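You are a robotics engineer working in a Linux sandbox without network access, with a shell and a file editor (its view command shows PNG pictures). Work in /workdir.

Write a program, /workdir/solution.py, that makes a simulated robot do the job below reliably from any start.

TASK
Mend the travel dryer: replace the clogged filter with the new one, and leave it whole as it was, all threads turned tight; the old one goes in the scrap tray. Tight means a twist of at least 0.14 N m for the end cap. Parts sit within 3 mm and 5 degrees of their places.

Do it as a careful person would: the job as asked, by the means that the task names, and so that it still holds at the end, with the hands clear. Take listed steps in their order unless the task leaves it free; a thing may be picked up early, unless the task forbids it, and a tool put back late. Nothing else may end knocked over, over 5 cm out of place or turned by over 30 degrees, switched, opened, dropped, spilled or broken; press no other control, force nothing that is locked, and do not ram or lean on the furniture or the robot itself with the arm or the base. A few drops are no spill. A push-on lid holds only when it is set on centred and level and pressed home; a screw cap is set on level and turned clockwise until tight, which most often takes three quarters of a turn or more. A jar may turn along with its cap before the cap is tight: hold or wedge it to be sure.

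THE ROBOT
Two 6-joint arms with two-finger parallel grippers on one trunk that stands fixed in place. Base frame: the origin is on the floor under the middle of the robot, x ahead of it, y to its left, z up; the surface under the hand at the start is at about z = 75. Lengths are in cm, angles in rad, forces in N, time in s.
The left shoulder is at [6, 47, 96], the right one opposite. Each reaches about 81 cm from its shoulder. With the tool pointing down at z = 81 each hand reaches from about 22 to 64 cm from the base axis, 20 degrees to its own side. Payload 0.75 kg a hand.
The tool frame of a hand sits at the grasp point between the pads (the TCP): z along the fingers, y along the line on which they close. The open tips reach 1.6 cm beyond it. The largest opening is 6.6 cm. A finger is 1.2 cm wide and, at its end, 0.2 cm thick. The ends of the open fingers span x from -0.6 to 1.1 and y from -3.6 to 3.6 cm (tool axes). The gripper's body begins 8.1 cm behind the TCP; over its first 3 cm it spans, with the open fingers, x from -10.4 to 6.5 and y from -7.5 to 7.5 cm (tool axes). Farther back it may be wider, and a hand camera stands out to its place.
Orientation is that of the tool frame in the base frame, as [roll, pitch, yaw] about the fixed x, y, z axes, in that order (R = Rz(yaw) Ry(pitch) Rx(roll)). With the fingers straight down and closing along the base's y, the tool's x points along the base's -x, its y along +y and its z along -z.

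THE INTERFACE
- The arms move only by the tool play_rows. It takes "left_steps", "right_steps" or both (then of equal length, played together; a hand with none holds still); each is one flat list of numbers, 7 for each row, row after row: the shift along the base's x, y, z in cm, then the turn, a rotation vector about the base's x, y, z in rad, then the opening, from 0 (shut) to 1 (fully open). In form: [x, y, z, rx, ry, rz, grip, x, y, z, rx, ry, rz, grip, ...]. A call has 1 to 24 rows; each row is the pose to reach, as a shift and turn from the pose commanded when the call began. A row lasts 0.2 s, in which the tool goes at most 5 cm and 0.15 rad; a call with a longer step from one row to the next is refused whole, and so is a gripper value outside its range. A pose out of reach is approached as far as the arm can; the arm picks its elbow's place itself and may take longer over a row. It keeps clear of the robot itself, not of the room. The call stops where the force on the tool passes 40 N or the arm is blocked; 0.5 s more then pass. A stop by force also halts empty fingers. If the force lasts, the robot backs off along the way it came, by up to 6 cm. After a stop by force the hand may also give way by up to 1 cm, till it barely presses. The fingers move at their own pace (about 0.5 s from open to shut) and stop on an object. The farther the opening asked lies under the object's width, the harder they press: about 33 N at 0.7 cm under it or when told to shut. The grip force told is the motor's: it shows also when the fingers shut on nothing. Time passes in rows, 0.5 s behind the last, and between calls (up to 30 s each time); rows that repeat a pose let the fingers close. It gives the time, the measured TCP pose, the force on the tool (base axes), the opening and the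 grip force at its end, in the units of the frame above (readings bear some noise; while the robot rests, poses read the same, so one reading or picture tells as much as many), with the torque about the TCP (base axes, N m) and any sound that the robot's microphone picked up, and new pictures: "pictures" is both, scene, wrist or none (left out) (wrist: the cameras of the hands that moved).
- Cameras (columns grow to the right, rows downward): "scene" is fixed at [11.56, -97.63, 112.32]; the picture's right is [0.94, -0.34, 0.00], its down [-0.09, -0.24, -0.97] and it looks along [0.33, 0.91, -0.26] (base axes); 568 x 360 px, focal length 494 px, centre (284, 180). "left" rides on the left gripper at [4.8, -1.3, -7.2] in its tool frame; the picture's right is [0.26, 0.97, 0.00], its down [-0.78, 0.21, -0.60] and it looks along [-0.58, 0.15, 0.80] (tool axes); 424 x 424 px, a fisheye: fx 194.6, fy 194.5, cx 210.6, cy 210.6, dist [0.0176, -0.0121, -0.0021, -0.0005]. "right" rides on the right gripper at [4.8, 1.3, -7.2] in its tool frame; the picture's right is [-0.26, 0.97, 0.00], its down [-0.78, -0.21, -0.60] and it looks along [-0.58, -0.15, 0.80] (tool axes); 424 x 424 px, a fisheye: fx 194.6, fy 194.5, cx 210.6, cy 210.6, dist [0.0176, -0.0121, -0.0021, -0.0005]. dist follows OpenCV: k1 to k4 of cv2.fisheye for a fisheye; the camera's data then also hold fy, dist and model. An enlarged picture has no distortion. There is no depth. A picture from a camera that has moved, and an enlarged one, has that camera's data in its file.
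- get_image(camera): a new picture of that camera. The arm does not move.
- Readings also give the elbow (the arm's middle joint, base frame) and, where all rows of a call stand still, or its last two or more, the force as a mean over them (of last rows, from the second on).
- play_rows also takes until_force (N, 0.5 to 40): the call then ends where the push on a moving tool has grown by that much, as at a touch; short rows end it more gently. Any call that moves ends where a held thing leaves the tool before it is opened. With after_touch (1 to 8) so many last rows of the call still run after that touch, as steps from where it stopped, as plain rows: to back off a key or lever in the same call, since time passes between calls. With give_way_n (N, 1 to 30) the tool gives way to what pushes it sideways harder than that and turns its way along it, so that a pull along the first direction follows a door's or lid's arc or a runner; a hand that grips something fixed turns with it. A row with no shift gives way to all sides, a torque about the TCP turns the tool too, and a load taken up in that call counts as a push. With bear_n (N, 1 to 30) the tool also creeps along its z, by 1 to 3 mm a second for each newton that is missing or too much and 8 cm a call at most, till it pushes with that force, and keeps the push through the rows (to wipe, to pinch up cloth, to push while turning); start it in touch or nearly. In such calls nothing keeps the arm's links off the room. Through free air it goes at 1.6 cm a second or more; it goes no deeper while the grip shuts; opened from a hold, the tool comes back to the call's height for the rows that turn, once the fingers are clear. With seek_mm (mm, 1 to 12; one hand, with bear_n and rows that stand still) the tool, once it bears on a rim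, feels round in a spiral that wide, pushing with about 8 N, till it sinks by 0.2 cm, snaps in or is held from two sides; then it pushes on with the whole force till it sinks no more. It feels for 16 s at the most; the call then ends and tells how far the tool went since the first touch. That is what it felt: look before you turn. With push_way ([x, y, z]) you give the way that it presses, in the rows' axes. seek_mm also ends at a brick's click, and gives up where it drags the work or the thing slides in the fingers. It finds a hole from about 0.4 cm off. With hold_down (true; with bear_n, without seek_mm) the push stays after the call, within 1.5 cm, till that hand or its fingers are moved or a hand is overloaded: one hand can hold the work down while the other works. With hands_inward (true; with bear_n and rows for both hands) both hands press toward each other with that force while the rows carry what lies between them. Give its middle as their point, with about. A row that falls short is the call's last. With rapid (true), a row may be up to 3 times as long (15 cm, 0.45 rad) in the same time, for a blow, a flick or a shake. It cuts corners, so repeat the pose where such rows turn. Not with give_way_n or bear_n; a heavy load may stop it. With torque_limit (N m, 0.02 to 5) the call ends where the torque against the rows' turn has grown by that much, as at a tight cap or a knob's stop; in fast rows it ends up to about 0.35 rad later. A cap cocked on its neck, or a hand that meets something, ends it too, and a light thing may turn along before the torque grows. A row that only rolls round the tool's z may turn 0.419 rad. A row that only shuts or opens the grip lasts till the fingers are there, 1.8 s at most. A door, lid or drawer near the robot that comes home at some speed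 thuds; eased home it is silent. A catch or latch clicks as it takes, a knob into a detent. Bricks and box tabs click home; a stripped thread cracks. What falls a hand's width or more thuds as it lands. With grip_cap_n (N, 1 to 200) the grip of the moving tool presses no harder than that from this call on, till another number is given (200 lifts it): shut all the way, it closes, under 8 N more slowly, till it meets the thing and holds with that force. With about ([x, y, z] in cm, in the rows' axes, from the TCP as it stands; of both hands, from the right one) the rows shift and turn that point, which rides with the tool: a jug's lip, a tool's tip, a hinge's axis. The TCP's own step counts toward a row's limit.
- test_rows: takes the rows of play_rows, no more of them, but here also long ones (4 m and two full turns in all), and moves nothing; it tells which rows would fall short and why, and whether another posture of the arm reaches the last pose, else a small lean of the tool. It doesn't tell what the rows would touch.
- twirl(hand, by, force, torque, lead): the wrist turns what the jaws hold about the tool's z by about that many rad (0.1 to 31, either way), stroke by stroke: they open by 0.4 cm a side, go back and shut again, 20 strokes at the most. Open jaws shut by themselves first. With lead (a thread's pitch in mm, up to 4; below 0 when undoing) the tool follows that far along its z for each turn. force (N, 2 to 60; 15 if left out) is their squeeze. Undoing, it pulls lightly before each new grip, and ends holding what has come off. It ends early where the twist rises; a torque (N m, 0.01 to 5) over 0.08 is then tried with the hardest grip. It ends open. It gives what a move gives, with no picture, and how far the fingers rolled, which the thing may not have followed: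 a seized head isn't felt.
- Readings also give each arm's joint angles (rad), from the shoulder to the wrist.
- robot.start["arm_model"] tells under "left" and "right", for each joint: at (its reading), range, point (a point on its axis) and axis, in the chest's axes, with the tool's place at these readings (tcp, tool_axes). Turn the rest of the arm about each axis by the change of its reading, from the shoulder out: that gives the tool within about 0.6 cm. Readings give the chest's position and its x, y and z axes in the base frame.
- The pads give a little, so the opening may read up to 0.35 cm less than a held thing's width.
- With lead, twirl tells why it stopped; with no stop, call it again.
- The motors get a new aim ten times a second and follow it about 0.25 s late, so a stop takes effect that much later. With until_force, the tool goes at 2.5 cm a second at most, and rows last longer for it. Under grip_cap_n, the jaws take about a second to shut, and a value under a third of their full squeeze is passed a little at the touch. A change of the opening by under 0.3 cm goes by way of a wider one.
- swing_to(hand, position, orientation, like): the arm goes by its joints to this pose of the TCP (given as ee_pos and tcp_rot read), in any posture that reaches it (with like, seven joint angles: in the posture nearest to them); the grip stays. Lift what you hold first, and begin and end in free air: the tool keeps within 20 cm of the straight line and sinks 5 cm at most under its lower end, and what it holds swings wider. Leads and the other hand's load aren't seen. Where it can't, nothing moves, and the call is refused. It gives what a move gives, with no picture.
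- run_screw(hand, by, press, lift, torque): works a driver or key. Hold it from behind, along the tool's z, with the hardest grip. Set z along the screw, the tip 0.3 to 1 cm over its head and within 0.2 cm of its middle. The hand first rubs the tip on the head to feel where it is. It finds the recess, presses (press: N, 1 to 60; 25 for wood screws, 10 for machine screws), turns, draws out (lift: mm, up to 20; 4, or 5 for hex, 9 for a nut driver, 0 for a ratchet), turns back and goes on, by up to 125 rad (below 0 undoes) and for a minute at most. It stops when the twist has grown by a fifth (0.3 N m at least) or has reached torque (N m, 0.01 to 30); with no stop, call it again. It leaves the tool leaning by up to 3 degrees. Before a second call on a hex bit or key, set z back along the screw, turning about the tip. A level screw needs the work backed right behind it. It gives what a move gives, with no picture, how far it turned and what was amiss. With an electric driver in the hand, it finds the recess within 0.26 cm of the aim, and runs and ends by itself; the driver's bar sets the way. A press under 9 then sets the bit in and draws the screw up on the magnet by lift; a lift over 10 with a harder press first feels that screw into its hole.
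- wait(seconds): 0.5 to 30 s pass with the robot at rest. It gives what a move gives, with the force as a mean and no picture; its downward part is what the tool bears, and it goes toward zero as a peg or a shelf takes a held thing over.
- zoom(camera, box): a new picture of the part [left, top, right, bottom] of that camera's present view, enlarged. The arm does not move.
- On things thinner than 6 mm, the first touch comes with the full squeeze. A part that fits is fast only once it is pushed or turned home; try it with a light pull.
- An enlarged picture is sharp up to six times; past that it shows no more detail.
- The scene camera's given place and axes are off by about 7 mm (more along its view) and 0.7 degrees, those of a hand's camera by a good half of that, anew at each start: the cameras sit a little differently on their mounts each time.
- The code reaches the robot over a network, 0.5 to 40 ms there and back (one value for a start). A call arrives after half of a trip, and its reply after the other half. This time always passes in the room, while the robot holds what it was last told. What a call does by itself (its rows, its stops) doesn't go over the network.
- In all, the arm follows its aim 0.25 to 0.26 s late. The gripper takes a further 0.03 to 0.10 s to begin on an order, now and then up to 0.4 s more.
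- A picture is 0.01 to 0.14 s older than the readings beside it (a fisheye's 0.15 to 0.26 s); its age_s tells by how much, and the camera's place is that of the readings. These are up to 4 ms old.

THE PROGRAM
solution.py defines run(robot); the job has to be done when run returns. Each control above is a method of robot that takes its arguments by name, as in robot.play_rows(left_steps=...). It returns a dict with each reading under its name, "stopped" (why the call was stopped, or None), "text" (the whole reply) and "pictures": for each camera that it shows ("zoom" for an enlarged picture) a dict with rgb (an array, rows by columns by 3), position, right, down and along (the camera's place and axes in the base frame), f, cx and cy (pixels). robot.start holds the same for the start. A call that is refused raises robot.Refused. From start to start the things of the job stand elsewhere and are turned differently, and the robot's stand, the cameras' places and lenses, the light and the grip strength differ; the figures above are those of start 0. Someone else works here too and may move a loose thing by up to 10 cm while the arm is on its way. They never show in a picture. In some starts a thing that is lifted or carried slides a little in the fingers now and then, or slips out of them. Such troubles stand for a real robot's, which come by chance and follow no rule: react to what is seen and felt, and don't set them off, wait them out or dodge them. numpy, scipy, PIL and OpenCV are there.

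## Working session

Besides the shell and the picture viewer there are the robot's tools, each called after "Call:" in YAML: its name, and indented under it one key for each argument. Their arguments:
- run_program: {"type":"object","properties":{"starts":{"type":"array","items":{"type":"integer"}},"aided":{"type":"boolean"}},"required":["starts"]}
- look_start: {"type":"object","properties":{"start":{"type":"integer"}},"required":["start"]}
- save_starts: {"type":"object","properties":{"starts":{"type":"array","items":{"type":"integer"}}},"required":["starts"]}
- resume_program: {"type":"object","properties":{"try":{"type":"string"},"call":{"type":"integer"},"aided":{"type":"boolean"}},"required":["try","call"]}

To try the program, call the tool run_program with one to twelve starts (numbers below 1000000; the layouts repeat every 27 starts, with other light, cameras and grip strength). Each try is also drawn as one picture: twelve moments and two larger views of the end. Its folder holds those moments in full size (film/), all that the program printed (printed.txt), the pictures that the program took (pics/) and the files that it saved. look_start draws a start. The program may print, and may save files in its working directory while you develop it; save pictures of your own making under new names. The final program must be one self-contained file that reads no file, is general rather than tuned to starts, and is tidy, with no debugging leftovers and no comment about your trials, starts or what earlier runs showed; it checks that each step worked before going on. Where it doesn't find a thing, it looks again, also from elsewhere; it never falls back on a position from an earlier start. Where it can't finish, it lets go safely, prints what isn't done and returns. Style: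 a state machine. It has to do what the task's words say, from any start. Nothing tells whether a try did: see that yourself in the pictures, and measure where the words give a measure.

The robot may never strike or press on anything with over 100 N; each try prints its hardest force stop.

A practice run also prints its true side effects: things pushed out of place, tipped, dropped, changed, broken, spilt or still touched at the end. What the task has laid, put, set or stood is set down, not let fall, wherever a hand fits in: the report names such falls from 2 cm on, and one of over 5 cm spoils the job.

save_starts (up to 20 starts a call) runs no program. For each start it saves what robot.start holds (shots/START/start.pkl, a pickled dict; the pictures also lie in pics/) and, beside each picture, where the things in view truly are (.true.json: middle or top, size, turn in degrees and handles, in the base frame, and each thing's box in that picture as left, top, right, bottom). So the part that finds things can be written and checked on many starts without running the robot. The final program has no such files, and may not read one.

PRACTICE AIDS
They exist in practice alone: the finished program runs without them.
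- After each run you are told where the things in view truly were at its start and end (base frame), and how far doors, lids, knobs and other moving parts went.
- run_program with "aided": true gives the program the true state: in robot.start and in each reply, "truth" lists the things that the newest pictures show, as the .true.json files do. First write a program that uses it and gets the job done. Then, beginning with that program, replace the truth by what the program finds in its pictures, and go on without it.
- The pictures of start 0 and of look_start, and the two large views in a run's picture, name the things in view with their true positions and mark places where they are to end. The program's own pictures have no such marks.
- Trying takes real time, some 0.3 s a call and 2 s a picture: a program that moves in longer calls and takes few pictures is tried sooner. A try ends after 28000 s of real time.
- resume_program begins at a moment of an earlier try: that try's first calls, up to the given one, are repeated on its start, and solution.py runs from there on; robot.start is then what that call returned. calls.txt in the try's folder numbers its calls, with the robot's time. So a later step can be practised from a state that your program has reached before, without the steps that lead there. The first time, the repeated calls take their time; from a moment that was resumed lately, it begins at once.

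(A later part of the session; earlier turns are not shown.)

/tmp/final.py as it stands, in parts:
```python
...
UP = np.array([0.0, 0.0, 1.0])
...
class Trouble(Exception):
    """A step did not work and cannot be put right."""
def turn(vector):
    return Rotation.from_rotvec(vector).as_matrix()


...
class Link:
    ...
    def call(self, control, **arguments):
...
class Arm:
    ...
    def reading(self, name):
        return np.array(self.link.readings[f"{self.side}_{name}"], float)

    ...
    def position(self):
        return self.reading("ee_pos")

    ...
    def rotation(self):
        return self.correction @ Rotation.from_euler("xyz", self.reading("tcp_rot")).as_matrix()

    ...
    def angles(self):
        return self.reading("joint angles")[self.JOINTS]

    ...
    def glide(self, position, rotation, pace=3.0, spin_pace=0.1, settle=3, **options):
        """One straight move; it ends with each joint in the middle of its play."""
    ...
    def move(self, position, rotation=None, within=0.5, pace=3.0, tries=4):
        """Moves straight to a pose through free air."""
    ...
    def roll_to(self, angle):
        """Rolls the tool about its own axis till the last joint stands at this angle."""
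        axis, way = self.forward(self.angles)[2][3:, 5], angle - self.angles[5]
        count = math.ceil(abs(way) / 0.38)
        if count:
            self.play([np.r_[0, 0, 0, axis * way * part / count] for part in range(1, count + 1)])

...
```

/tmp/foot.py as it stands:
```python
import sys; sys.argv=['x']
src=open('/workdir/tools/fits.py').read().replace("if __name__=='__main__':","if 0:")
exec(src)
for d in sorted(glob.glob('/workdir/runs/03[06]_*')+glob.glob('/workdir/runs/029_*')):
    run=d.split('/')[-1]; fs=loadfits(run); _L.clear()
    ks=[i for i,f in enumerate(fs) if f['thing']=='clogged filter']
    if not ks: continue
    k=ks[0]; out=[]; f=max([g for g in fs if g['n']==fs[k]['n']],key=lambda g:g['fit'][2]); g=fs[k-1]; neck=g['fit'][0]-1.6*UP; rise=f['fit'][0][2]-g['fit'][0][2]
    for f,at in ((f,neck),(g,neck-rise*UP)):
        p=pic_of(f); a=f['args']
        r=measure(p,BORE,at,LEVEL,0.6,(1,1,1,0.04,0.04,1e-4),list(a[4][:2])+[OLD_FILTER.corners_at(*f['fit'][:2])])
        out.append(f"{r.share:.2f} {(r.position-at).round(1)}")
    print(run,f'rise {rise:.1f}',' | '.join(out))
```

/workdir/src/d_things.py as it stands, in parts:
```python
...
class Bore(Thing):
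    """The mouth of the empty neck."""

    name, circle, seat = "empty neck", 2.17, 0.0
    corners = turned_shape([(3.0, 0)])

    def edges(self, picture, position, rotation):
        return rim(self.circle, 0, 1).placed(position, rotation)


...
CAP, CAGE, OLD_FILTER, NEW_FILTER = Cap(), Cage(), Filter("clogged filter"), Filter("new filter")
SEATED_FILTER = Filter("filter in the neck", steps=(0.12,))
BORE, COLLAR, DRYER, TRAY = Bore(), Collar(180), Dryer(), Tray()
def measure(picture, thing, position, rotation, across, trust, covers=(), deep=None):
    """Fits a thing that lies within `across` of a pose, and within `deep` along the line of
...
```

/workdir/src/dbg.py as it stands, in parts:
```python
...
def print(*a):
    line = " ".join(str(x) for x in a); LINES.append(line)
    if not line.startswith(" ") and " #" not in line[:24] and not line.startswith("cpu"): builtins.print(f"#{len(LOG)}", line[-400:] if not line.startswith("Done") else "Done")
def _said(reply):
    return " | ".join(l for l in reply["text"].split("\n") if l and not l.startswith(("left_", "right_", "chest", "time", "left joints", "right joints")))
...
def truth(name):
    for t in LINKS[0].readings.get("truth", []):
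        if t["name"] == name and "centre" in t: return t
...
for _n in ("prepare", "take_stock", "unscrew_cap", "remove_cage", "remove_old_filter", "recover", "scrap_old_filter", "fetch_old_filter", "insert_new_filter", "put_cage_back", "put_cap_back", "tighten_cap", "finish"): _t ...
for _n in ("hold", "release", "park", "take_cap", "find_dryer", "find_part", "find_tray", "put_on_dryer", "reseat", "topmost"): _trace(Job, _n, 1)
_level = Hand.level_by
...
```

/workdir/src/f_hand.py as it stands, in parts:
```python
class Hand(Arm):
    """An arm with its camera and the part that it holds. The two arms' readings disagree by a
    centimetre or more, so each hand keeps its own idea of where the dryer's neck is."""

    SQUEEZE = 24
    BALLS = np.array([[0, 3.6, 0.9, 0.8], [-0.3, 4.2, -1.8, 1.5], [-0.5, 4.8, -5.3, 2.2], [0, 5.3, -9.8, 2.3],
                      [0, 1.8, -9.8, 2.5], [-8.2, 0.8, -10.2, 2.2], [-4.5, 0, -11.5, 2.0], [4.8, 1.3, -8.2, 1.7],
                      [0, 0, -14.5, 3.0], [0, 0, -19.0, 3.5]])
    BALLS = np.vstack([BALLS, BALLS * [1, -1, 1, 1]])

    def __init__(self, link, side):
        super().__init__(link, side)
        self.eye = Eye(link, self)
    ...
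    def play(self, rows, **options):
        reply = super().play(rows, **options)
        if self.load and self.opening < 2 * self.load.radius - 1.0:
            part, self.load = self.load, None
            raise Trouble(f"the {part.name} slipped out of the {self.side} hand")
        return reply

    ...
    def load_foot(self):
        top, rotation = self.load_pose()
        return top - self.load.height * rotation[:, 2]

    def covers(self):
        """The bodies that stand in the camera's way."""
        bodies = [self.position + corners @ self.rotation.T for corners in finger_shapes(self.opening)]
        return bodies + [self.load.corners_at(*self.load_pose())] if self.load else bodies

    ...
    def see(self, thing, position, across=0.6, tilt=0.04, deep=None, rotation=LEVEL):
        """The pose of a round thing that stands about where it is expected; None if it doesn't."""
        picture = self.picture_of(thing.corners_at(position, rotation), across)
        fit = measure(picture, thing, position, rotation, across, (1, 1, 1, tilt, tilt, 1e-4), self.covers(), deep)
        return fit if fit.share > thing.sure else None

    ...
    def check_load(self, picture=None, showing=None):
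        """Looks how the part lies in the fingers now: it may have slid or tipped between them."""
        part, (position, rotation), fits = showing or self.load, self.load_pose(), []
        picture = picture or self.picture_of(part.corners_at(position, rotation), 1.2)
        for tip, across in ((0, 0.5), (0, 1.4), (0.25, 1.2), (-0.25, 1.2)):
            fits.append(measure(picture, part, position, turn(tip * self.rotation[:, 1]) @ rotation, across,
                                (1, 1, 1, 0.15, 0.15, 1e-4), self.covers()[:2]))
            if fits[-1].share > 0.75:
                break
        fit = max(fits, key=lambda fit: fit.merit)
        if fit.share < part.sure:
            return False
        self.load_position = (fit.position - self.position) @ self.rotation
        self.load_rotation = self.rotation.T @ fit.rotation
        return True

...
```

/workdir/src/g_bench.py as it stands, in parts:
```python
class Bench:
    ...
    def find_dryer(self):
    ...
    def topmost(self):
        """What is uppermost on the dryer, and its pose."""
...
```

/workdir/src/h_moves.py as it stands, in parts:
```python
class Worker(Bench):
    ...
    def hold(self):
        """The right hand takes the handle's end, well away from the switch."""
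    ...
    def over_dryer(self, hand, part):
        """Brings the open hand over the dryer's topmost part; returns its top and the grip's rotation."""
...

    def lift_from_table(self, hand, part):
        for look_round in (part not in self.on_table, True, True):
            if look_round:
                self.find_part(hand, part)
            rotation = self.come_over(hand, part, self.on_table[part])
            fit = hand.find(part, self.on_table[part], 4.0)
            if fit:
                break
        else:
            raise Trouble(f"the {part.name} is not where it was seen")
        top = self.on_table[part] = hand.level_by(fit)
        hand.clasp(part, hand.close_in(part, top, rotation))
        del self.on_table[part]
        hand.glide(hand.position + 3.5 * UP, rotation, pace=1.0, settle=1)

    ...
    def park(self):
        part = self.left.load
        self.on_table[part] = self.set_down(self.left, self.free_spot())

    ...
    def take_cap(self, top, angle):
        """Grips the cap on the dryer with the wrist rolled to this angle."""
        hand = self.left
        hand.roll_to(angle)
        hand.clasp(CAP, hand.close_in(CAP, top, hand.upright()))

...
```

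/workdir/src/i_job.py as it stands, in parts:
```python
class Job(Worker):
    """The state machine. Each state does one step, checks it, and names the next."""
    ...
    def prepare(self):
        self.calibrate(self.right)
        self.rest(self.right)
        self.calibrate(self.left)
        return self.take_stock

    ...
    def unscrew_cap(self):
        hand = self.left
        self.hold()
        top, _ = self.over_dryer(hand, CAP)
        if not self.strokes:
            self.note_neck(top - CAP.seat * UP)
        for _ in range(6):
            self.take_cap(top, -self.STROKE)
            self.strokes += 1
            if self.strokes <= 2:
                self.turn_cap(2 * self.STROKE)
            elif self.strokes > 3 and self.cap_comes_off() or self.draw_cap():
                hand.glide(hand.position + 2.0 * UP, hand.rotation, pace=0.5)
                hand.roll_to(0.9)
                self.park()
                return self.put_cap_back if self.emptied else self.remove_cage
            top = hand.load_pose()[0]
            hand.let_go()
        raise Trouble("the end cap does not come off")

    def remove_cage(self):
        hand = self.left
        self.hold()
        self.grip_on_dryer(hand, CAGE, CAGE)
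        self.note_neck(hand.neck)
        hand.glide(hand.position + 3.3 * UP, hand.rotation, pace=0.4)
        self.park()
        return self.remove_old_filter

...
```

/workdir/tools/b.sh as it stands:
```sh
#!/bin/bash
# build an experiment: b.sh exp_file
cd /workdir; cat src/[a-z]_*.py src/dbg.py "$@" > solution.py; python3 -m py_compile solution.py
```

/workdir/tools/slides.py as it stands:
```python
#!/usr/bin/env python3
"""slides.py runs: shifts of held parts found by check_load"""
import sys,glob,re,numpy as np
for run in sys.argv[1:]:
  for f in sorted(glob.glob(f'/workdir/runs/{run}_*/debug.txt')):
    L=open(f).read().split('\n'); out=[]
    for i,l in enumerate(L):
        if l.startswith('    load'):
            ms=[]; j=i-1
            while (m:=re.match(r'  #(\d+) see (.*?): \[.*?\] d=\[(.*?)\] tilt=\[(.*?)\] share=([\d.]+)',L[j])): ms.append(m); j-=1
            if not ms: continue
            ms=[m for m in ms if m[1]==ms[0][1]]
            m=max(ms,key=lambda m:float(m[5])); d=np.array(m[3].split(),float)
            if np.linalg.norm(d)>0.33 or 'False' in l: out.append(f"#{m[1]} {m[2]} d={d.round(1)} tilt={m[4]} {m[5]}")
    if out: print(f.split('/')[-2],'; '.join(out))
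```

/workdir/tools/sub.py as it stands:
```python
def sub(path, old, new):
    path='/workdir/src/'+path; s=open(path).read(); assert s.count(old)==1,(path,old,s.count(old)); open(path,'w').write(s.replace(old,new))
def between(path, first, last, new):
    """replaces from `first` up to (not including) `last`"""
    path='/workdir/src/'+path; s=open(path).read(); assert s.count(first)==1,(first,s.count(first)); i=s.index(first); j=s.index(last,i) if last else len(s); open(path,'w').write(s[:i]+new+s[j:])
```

```bash
cd /workdir && cp -r src /tmp/src_036 && sed -i 's/r=measure(p,BORE,at,LEVEL,0.6,/r=measure(p,BORE,at,LEVEL,1.0,/' /tmp/foot.py && python3 /tmp/foot.py | awk '{print $4, $0}' | sort | head -4 | cut -c6-; python3 /tmp/foot.py | awk -F'|' '{print $2}' | sort -r | head -6; python3 - <<'E'
import sys; sys.path.insert(0,'tools')
from sub import *
sub('d_things.py','''    name, circle, seat = "empty neck", 2.17, 0.0
''','''    name, circle, seat, sure = "empty neck", 2.17, 0.0, 0.6
''')
sub('f_hand.py','''        for tip, across in ((0, 0.5), (0, 1.4), (0.25, 1.2), (-0.25, 1.2)):
            fits.append(measure(picture, part, position, turn(tip * self.rotation[:, 1]) @ rotation, across,
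                                (1, 1, 1, 0.15, 0.15, 1e-4), self.covers()[:2]))
''','''        for slide, tip, across in ((0, 0, 0.5), (0.6, 0, 1.4), (0.4, 0.25, 1.2), (0.4, -0.25, 1.2)):
            fits.append(measure(picture, part, position - slide * UP, turn(tip * self.rotation[:, 1]) @ rotation,
                                across, (1, 1, 1, 0.15, 0.15, 1e-4), self.covers()[:2]))
''')
sub('f_hand.py','SQUEEZE = 24','SQUEEZE = 32')
sub('h_moves.py','''    def lift_from_table(self, hand, part):
''','''    def lift_off(self, hand, beneath):
        """Lifts the load, which may slide in the fingers, till its foot is clear of the thing beneath it."""
        start = hand.position
        for _ in range(4):
            missing = hand.neck[2] + beneath.seat + 2.2 - hand.load_foot()[2]
            if missing < 1.0:
                if self.holding or self.stayed_behind(hand, beneath):
                    return
                break
            if hand.glide(hand.position + missing * UP, hand.rotation, pace=0.4)["stopped"]:
                break
            hand.check_load()
        hand.move(start, hand.rotation, within=0.3, pace=0.4, tries=2)
        raise Trouble(f"the {hand.load.name} does not come off the dryer")

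    @staticmethod
    def stayed_behind(hand, thing):
        """Looks whether this thing on the dryer shows under the load, no higher than it was."""
        top = hand.neck + thing.seat * UP
        fit = hand.see(thing, top, 1.0)
        return fit and fit.position[2] < top[2] + 1.2

    def lift_from_table(self, hand, part):
''')
sub('i_job.py','''                hand.glide(hand.position + 2.0 * UP, hand.rotation, pace=0.5)
                hand.roll_to(0.9)
''','''                self.lift_off(hand, CAGE)
                hand.roll_to(0.9)
''')
sub('i_job.py','''        hand.glide(hand.position + 3.3 * UP, hand.rotation, pace=0.4)
        self.park()
''','''        self.lift_off(hand, SEATED_FILTER)
        self.park()
''')
sub('i_job.py','''        hand.glide(hand.position + 3.3 * UP, hand.rotation, pace=0.4)
        hand.check_load()
''','''        self.lift_off(hand, BORE)
''')
E
cat > src/exp13.py <<'E'

def run(robot):
    job = Job(robot); job.prepare(); job.find_dryer(); job.topmost(); job.hold(); h = job.left
    top, _ = job.over_dryer(h, CAP); job.take_cap(top, 1.0)
    def cap():
        job.link.call("get_image", camera="left"); c, d = truth("end cap"), truth("cordless travel dryer")
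        return c and d and (round(c["yaw"] - d["yaw"], 1), c["centre"][2])
    builtins.print(cap(), h.reading("gripper_force"))
    for i in range(24):
        r = h.play([np.r_[0, 0, 0, -(0.016 if i < 10 else 0.03) * UP]] * 2)
        builtins.print(i, h.reading("torque")[2], "%.3f" % h.angles[5], _said(r)[:80].split("truth")[0], cap() if i % 2 else "")
E
tools/b.sh src/exp13.py
```

```text
036_start114346 rise 2.7 0.71 [ 0.  -0.  -0.3] | 0.36 [-0.6  0.6 -0.5]
030_start324052 rise 3.4 0.74 [ 0.1  0.  -0.2] | 0.36 [-0.   0.   1.3]
036_start838329 rise 4.3 0.74 [-0.2  0.1 -0.3] | 0.33 [ 0.5 -0.8  1.1]
036_start52850 rise 2.7 0.76 [-0.2  0.   0. ] | 0.40 [-0.6 -0.4  1.9]
 0.65 [-0.8  0.   3.8]
 0.56 [-0.6 -0.8  1.6]
 0.55 [-0.7 -0.7  1.2]
 0.53 [-0.6 -1.   1.3]
 0.50 [-0.5  0.3  1.5]
 0.47 [-0.7  0.2  3.7]
```

Call:
run_program:
  starts: [798044]
  aided: true

```text
start 798044: the program ran to its end; ended at 78 s after 74 calls; force stops 0; side effects: hd body is still touched; hd cap is still touched; picture: runs/038_start798044/film.png
truly, at the start (base frame, cm): cordless travel dryer middle [32.9, 7.0, 83.4], turned -39.0 degrees; new filter middle [30.6, 21.7, 76.5], turned -97.0 degrees; end cap middle [29.9, 9.5, 92.5], turned -39.0 degrees; scrap tray top [30.5, -14.8, 75.4], turned -75.0 degrees; scrap tray middle [30.5, -14.8, 76.4], turned -75.0 degrees; sponge middle [55.0, 30.0, 76.6]; hair dryer plug middle [57.8, 52.5, 79.1], turned -90.0 degrees; spray bottle trigger middle [70.3, 54.5, 97.5], turned to -0.0 degrees (shut 0.0, open 20.0); lilac hairbrush middle [60.6, 21.0, 76.4], turned 3.0 degrees; plastic cup middle [70.5, 30.0, 80.0], turned -90.0 degrees; brush-cleaning rake middle [55.1, 13.0, 75.7], turned 10.0 degrees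; old toothbrush middle [56.0, 6.5, 75.8], turned -10.0 degrees; spray bottle middle [74.0, 54.5, 88.5], turned 0.0 degrees; top left table drawer middle [40.6, 33.6, 61.9], slid to 0.0 (shut 0.0, open 34.4)
truly, at the end (base frame, cm): cordless travel dryer middle [33.8, 7.1, 83.4], turned -44.0 degrees; new filter middle [30.6, 21.7, 76.5], turned -97.0 degrees; end cap middle [30.9, 9.8, 92.5], turned -44.0 degrees; scrap tray top [30.5, -14.8, 75.4], turned -75.0 degrees; old toothbrush middle [56.0, 6.5, 75.8], turned -10.0 degrees; brush-cleaning rake middle [55.1, 13.0, 75.7], turned 10.0 degrees; scrap tray middle [30.5, -14.8, 76.4], turned -75.0 degrees; lilac hairbrush middle [60.6, 21.0, 76.4], turned 3.0 degrees; sponge middle [55.0, 30.0, 76.6]; dryer leaflet middle [71.5, -18.5, 88.3], turned -90.0 degrees; plastic cup middle [70.5, 30.0, 80.0], turned -90.0 degrees
truly, parts that move: spray bottle trigger turns from 0 (shut) to 20 (open) degrees: -0 at the start, -0 to -0 on the way, -0 at the end; top left table drawer slides from 0 (shut) to 344 (open) mm: 0 at the start, 0 to 0 on the way, 0 at the end; hair dryer switch slides from 0 (shut) to 24 (open) mm: -0 at the start, -0 to -0 on the way, -0 at the end; centre table drawer slides from 0 (shut) to 344 (open) mm: 0 at the start, 0 to 0 on the way, 0 at the end
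(0.0, 92.5) 30.7
0 0.54 1.066  
1 0.62 1.063  (0.0, 92.5)
2 0.8 1.049  
3 0.86 1.035  (0.0, 92.5)
4 0.85 1.021  
5 0.81 1.007  (0.0, 92.5)
6 0.81 0.991  
7 0.75 0.969  (0.0, 92.5)
8 0.76 0.953  
9 0.69 0.934  (0.0, 92.5)
10 0.52 0.895  
11 0.76 0.874  (0.0, 92.5)
12 0.97 0.850  
13 1.03 0.820  (0.0, 92.5)
14 1.12 0.796  
15 1.12 0.766  (0.0, 92.5)
16 1.14 0.735  
17 1.13 0.700  (0.0, 92.5)
18 0.98 0.668  
19 0.97 0.634  (0.0, 92.5)
20 0.91 0.606  
21 0.65 0.565  (0.0, 92.5)
22 0.63 0.531  
23 0.63 0.501  (0.0, 92.5)
```

```bash
cd /workdir && cat > src/exp13.py <<'E'

def run(robot):
    job = Job(robot); job.prepare(); job.find_dryer(); job.topmost(); job.hold(); h = job.left
    top, _ = job.over_dryer(h, CAP); job.take_cap(top, -0.5)
    def cap():
        job.link.call("get_image", camera="left"); c, d = truth("end cap"), truth("cordless travel dryer")
        return c and d and round(c["yaw"] - d["yaw"])
    for name, way, n in (("undo", 0.05, 22), ("do", -0.05, 14), ("fine", -0.025, 20), ("undo", 0.03, 8)):
        out = []
        for i in range(n):
            h.play([np.r_[0, 0, 0, way * UP]] * 2)
            out.append(f"{cap()}:{h.reading('torque')[2]}")
        builtins.print(name, " ".join(out))
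E
tools/b.sh src/exp13.py
```

```text
(no output)
```

Call:
run_program:
  starts: [879340]
  aided: true

```text
start 879340: the program ran to its end; ended at 118 s after 162 calls; force stops 0; side effects: hd body is still touched; hd cap is still touched; picture: runs/039_start879340/film.png
truly, at the start (base frame, cm): cordless travel dryer middle [33.2, 4.5, 83.4], turned -66.0 degrees; new filter middle [37.3, 31.8, 76.5], turned 52.0 degrees; end cap middle [31.6, 8.1, 92.5], turned -66.0 degrees; scrap tray top [47.2, -17.0, 75.4], turned -77.0 degrees; scrap tray middle [47.2, -17.0, 76.4], turned -77.0 degrees; sponge middle [55.0, 25.0, 76.6]; old toothbrush middle [56.0, 1.5, 75.8], turned -10.0 degrees; brush-cleaning rake middle [55.1, 8.0, 75.7], turned 10.0 degrees; hair dryer plug middle [57.8, 47.5, 79.1], turned -90.0 degrees; lilac hairbrush middle [60.6, 16.0, 76.4], turned 3.0 degrees
truly, at the end (base frame, cm): cordless travel dryer middle [33.1, 4.6, 83.4], turned -66.0 degrees; new filter middle [37.3, 31.8, 76.5], turned 52.0 degrees; end cap middle [31.5, 8.2, 92.5], turned -55.0 degrees; scrap tray middle [47.2, -17.0, 76.4], turned -77.0 degrees; old toothbrush middle [56.0, 1.5, 75.8], turned -10.0 degrees; brush-cleaning rake middle [55.1, 8.0, 75.7], turned 10.0 degrees; sponge middle [55.0, 25.0, 76.6]; lilac hairbrush middle [60.6, 16.0, 76.4], turned 3.0 degrees; dryer leaflet middle [71.5, -23.5, 88.3], turned -90.0 degrees; plastic cup middle [70.5, 25.0, 80.0], turned -90.0 degrees
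truly, parts that move: top left table drawer slides from 0 (shut) to 344 (open) mm: 0 at the start, 0 to 0 on the way, 0 at the end
undo 2:-0.38 5:-0.35 8:-0.35 10:-0.28 14:-0.28 16:-0.24 19:-0.21 22:-0.2 25:-0.14 28:-0.1 31:-0.13 34:-0.14 36:-0.15 40:-0.09 42:-0.12 45:-0.11 48:-0.13 51:-0.11 54:-0.14 57:-0.11 59:-0.14 62:-0.09
do 60:0.12 57:0.1 55:0.12 52:0.11 49:0.19 46:0.14 43:0.13 41:0.15 38:0.14 35:0.12 32:0.1 29:0.13 26:0.15 23:0.14
fine 22:0.19 20:0.21 19:0.21 18:0.27 16:0.24 15:0.27 13:0.29 12:0.3 10:0.28 9:0.29 8:0.34 6:0.3 5:0.3 4:0.33 2:0.36 1:0.37 0:0.52 0:0.71 0:0.73 0:0.69
undo 0:0.03 1:-0.35 3:-0.32 4:-0.34 6:-0.38 8:-0.32 9:-0.32 11:-0.27
```

```bash
cd /workdir && sed -i 's/for _n in ("hold", "release", "park",/for _n in ("lift_off", "hold", "release", "park",/' src/dbg.py && tools/b.sh
```

```text
(no output)
```

Call:
run_program:
  starts: [374201,168786]

```text
start 374201: the program ran to its end; ended at 487 s after 275 calls; force stops 0; side effects: none; picture: runs/040_start374201/film.png
truly, at the start (base frame, cm): cordless travel dryer middle [35.3, 5.1, 83.4], turned -96.0 degrees; new filter middle [31.2, 22.5, 76.5], turned -141.0 degrees; end cap middle [35.7, 9.0, 92.5], turned -96.0 degrees; scrap tray top [43.1, -17.6, 75.4], turned -104.0 degrees; scrap tray middle [43.1, -17.6, 76.4], turned -104.0 degrees; sponge middle [55.0, 25.0, 76.6]; old toothbrush middle [56.0, 1.5, 75.8], turned -10.0 degrees; brush-cleaning rake middle [55.1, 8.0, 75.7], turned 10.0 degrees
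truly, at the end (base frame, cm): cordless travel dryer middle [34.4, 5.7, 83.4], turned -95.0 degrees; end cap middle [34.8, 9.6, 92.5], turned 29.0 degrees; clogged filter middle [43.5, -17.5, 76.9], turned -150.0 degrees; scrap tray top [43.1, -17.5, 75.4], turned -104.0 degrees; scrap tray middle [43.1, -17.5, 76.4], turned -104.0 degrees; sponge middle [55.0, 25.0, 76.6]; hair dryer plug middle [57.8, 47.5, 79.1], turned -90.0 degrees
truly, parts that move: spray bottle trigger turns from 0 (shut) to 20 (open) degrees: -0 at the start, -0 to -0 on the way, -0 at the end; hair dryer switch slides from 0 (shut) to 24 (open) mm: -0 at the start, -0 to -0 on the way, -0 at the end
#275 Done

start 168786: the program ran to its end; ended at 490 s after 264 calls; force stops 0; side effects: none; picture: runs/040_start168786/film.png
truly, at the start (base frame, cm): cordless travel dryer middle [33.3, 10.9, 83.4], turned -145.0 degrees; new filter middle [36.3, 34.1, 76.5], turned -113.0 degrees; end cap middle [36.5, 13.1, 92.5], turned -145.0 degrees; scrap tray top [46.0, -10.0, 75.4], turned -68.0 degrees; scrap tray middle [46.0, -10.0, 76.4], turned -68.0 degrees; old toothbrush middle [56.0, 6.5, 75.8], turned -10.0 degrees; brush-cleaning rake middle [55.1, 13.0, 75.7], turned 10.0 degrees
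truly, at the end (base frame, cm): cordless travel dryer middle [32.5, 11.5, 83.4], turned -142.0 degrees; end cap middle [35.6, 13.9, 92.5], turned 7.0 degrees; clogged filter middle [46.0, -10.0, 76.9], turned -122.0 degrees; scrap tray top [46.0, -10.0, 75.4], turned -68.0 degrees; sponge middle [55.0, 30.0, 76.6]; scrap tray middle [46.0, -10.0, 76.4], turned -68.0 degrees; brush-cleaning rake middle [55.1, 13.0, 75.7], turned 10.0 degrees; hair dryer plug middle [57.8, 52.5, 79.1], turned -90.0 degrees
truly, parts that move: spray bottle trigger turns from 0 (shut) to 20 (open) degrees: -0 at the start, -0 to -0 on the way, -0 at the end; top left table drawer slides from 0 (shut) to 344 (open) mm: 0 at the start, 0 to 0 on the way, 0 at the end; centre table drawer slides from 0 (shut) to 344 (open) mm: 0 at the start, 0 to 0 on the way, 0 at the end; middle left table drawer slides from 0 (shut) to 344 (open) mm: 0 at the start, 0 to 0 on the way, 0 at the end; hair dryer switch slides from 0 (shut) to 24 (open) mm: -0 at the start, -0 to -0 on the way, -0 at the end
#264 Done
```

```bash
cd /workdir && for s in 374201 168786; do grep -A7 "^lift_off" runs/040_start$s/debug.txt | grep "lift_off\|load\|see empty\|see cl\|see end\|see mesh" | cut -c1-130; done; python3 tools/slides.py 040
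```

```text
lift_off #74 t=136 left mesh cage
  #79 see end cap: [37.61 27.77 82.82] d=[ 0.03  0.01 -0.23] tilt=[ 1.8 -0.5] share=0.84 
    load True [-0.12  0.02 -0.26] [-1.9 -0.2] 5.71
  #87 see mesh cage: [35.47  8.85 93.57] d=[-0.  -0.   0.1] tilt=[-0.9  0.4] share=0.84 
lift_off #94 t=167 left filter in the neck
  #96 see mesh cage: [35.46  8.94 96.87] d=[-0.01  0.01  0.01] tilt=[ 0.7 -0.5] share=0.89 
    load True [0.01 0.01 0.26] [-0.3 -0.1] 4.65
  #101 see mesh cage: [28.7  30.67 80.81] d=[ 0.01 -0.   -0.01] tilt=[-0.7  0.1] share=0.68 
  #101 see mesh cage: [28.79 30.64 80.61] d=[ 0.1  -0.04  0.4 ] tilt=[-3.4  0.8] share=0.46 
  #101 see mesh cage: [28.7  30.67 80.81] d=[ 0.01 -0.    0.39] tilt=[-0.6  0.1] share=0.68 
  #101 see mesh cage: [28.56 30.72 81.55] d=[-0.13  0.05  1.14] tilt=[-12.2   3.2] share=0.48 
lift_off #123 t=218 right empty neck
  #125 see clogged filter: [35.35  9.72 95.82] d=[-0.01 -0.01  0.02] tilt=[-0.1  0.7] share=0.90 
    load True [-0.22  0.01  0.69] [-29.7   0.2] 4.02
  #126 see empty neck: [35.59  9.97 90.96] d=[ 0.17  0.17 -0.55] tilt=[2.1 2.7] share=0.92 
  #131 see clogged filter: [ 42.89 -17.31  82.23] d=[-0.   -0.01 -0.02] tilt=[0.2 0.1] share=0.88 
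    load True [-0.21  0.    0.7 ] [-29.8   0.2] 4.01
lift_off #70 t=139 left mesh cage
  #72 see end cap: [36.41 13.84 99.07] d=[ 0.01  0.04 -0.02] tilt=[-0.7 -1.6] share=0.84 
    load True [ 0.12  0.01 -0.68] [-0.1 -0.2] 5.74
  #77 see end cap: [30.99 26.01 83.02] d=[-0. -0. -0.] tilt=[-1.   0.1] share=0.84 
    load True [ 0.12  0.01 -0.67] [-0.1 -0.2] 5.74
lift_off #92 t=172 left filter in the neck
  #94 see mesh cage: [36.27 13.89 97.05] d=[-0.08  0.01  0.03] tilt=[ 1.1 -0.2] share=0.84 
    load True [0.19 0.01 0.31] [-1.  0.] 4.7
  #98 see mesh cage: [40.6  41.8  81.53] d=[-0.   -0.    0.02] tilt=[-0.4  0.5] share=0.86 
    load True [0.19 0.01 0.29] [-1.   0.1] 4.7
lift_off #119 t=219 right empty neck
  #121 see clogged filter: [36.5  13.91 95.75] d=[ 0.01 -0.    0.03] tilt=[0.4 0.2] share=0.84 
    load True [-0.5  -0.01  0.85] [-36.8  -0.4] 4.03
  #122 see empty neck: [36.54 13.91 91.15] d=[ 0.19  0.09 -0.24] tilt=[-0.3 -0.1] share=0.91 
  #127 see clogged filter: [45.34 -9.86 81.8 ] d=[-0.01 -0.03 -0.  ] tilt=[-0.1  0. ] share=0.82 
    load True [-0.48 -0.01  0.83] [-36.7  -0.3] 4.03
040_start168786 #163 new filter d=[0.1 0.  0.6] tilt=-0.3 -0.8 0.71; #167 new filter d=[-0.  -0.   0.6] tilt=0.2 0.3 0.75
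040_start374201 #101 mesh cage d=[ 0.  -0.   0.4] tilt=-0.6  0.1 0.68; #170 filter in the neck d=[0.  0.  0.4] tilt= 0.1 -1.3 0.70
```

```bash
cd /workdir && python3 - <<'E'
import sys; sys.path.insert(0,'tools')
from sub import *
between('h_moves.py','    def lift_off(self','    def lift_from_table(self','''    def lift_off(self, hand, beneath):
        """Lifts the load, which may slide in the fingers, till its foot is clear of the thing beneath it."""
        start, top = hand.position, hand.neck + beneath.seat * UP
        for _ in range(4):
            rise = max(0.5, top[2] + 2.2 - hand.load_foot()[2])
            stopped = hand.glide(hand.position + rise * UP, hand.rotation, pace=0.4)["stopped"]
            hand.check_load()
            clear = hand.load_foot()[2] > top[2] + 1.2
            if clear or stopped:
                break
        if clear and not self.holding:
            left_behind = hand.see(beneath, top, 1.0)
            clear = left_behind and left_behind.position[2] < top[2] + 1.2
        if not clear:
            hand.move(start, hand.rotation, within=0.3, pace=0.4, tries=2)
            raise Trouble(f"the {hand.load.name} does not come off the dryer")

''')
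s=open('tools/slides.py').read()
s=s.replace("m=max(ms,key=lambda m:float(m[5])); d=np.array(m[3].split(),float)","m=max(ms,key=lambda m:float(m[5])); P=lambda m:np.array(re.search(r': \\[(.*?)\\]',m.string)[1].split(),float); d=P(m)-(P(ms[-1])-np.array(ms[-1][3].split(),float))")
open('tools/slides.py','w').write(s)
E
tools/b.sh; python3 tools/slides.py 036 040 | cut -c1-200
```

```text
036_start168786 #119 clogged filter d=[0.4 0.8 0. ] tilt=0.5 0.5 0.80
036_start240435 #82 end cap d=[ 0.1 -0.1 -0.5] tilt= 1.7 -0.7 0.88
036_start374201 #81 end cap d=[ 0.1 -0.1 -1.7] tilt= 4.9 -0.9 0.85; #125 clogged filter d=[-0.1 -0.1 -0.8] tilt=0.4 0.3 0.92
```

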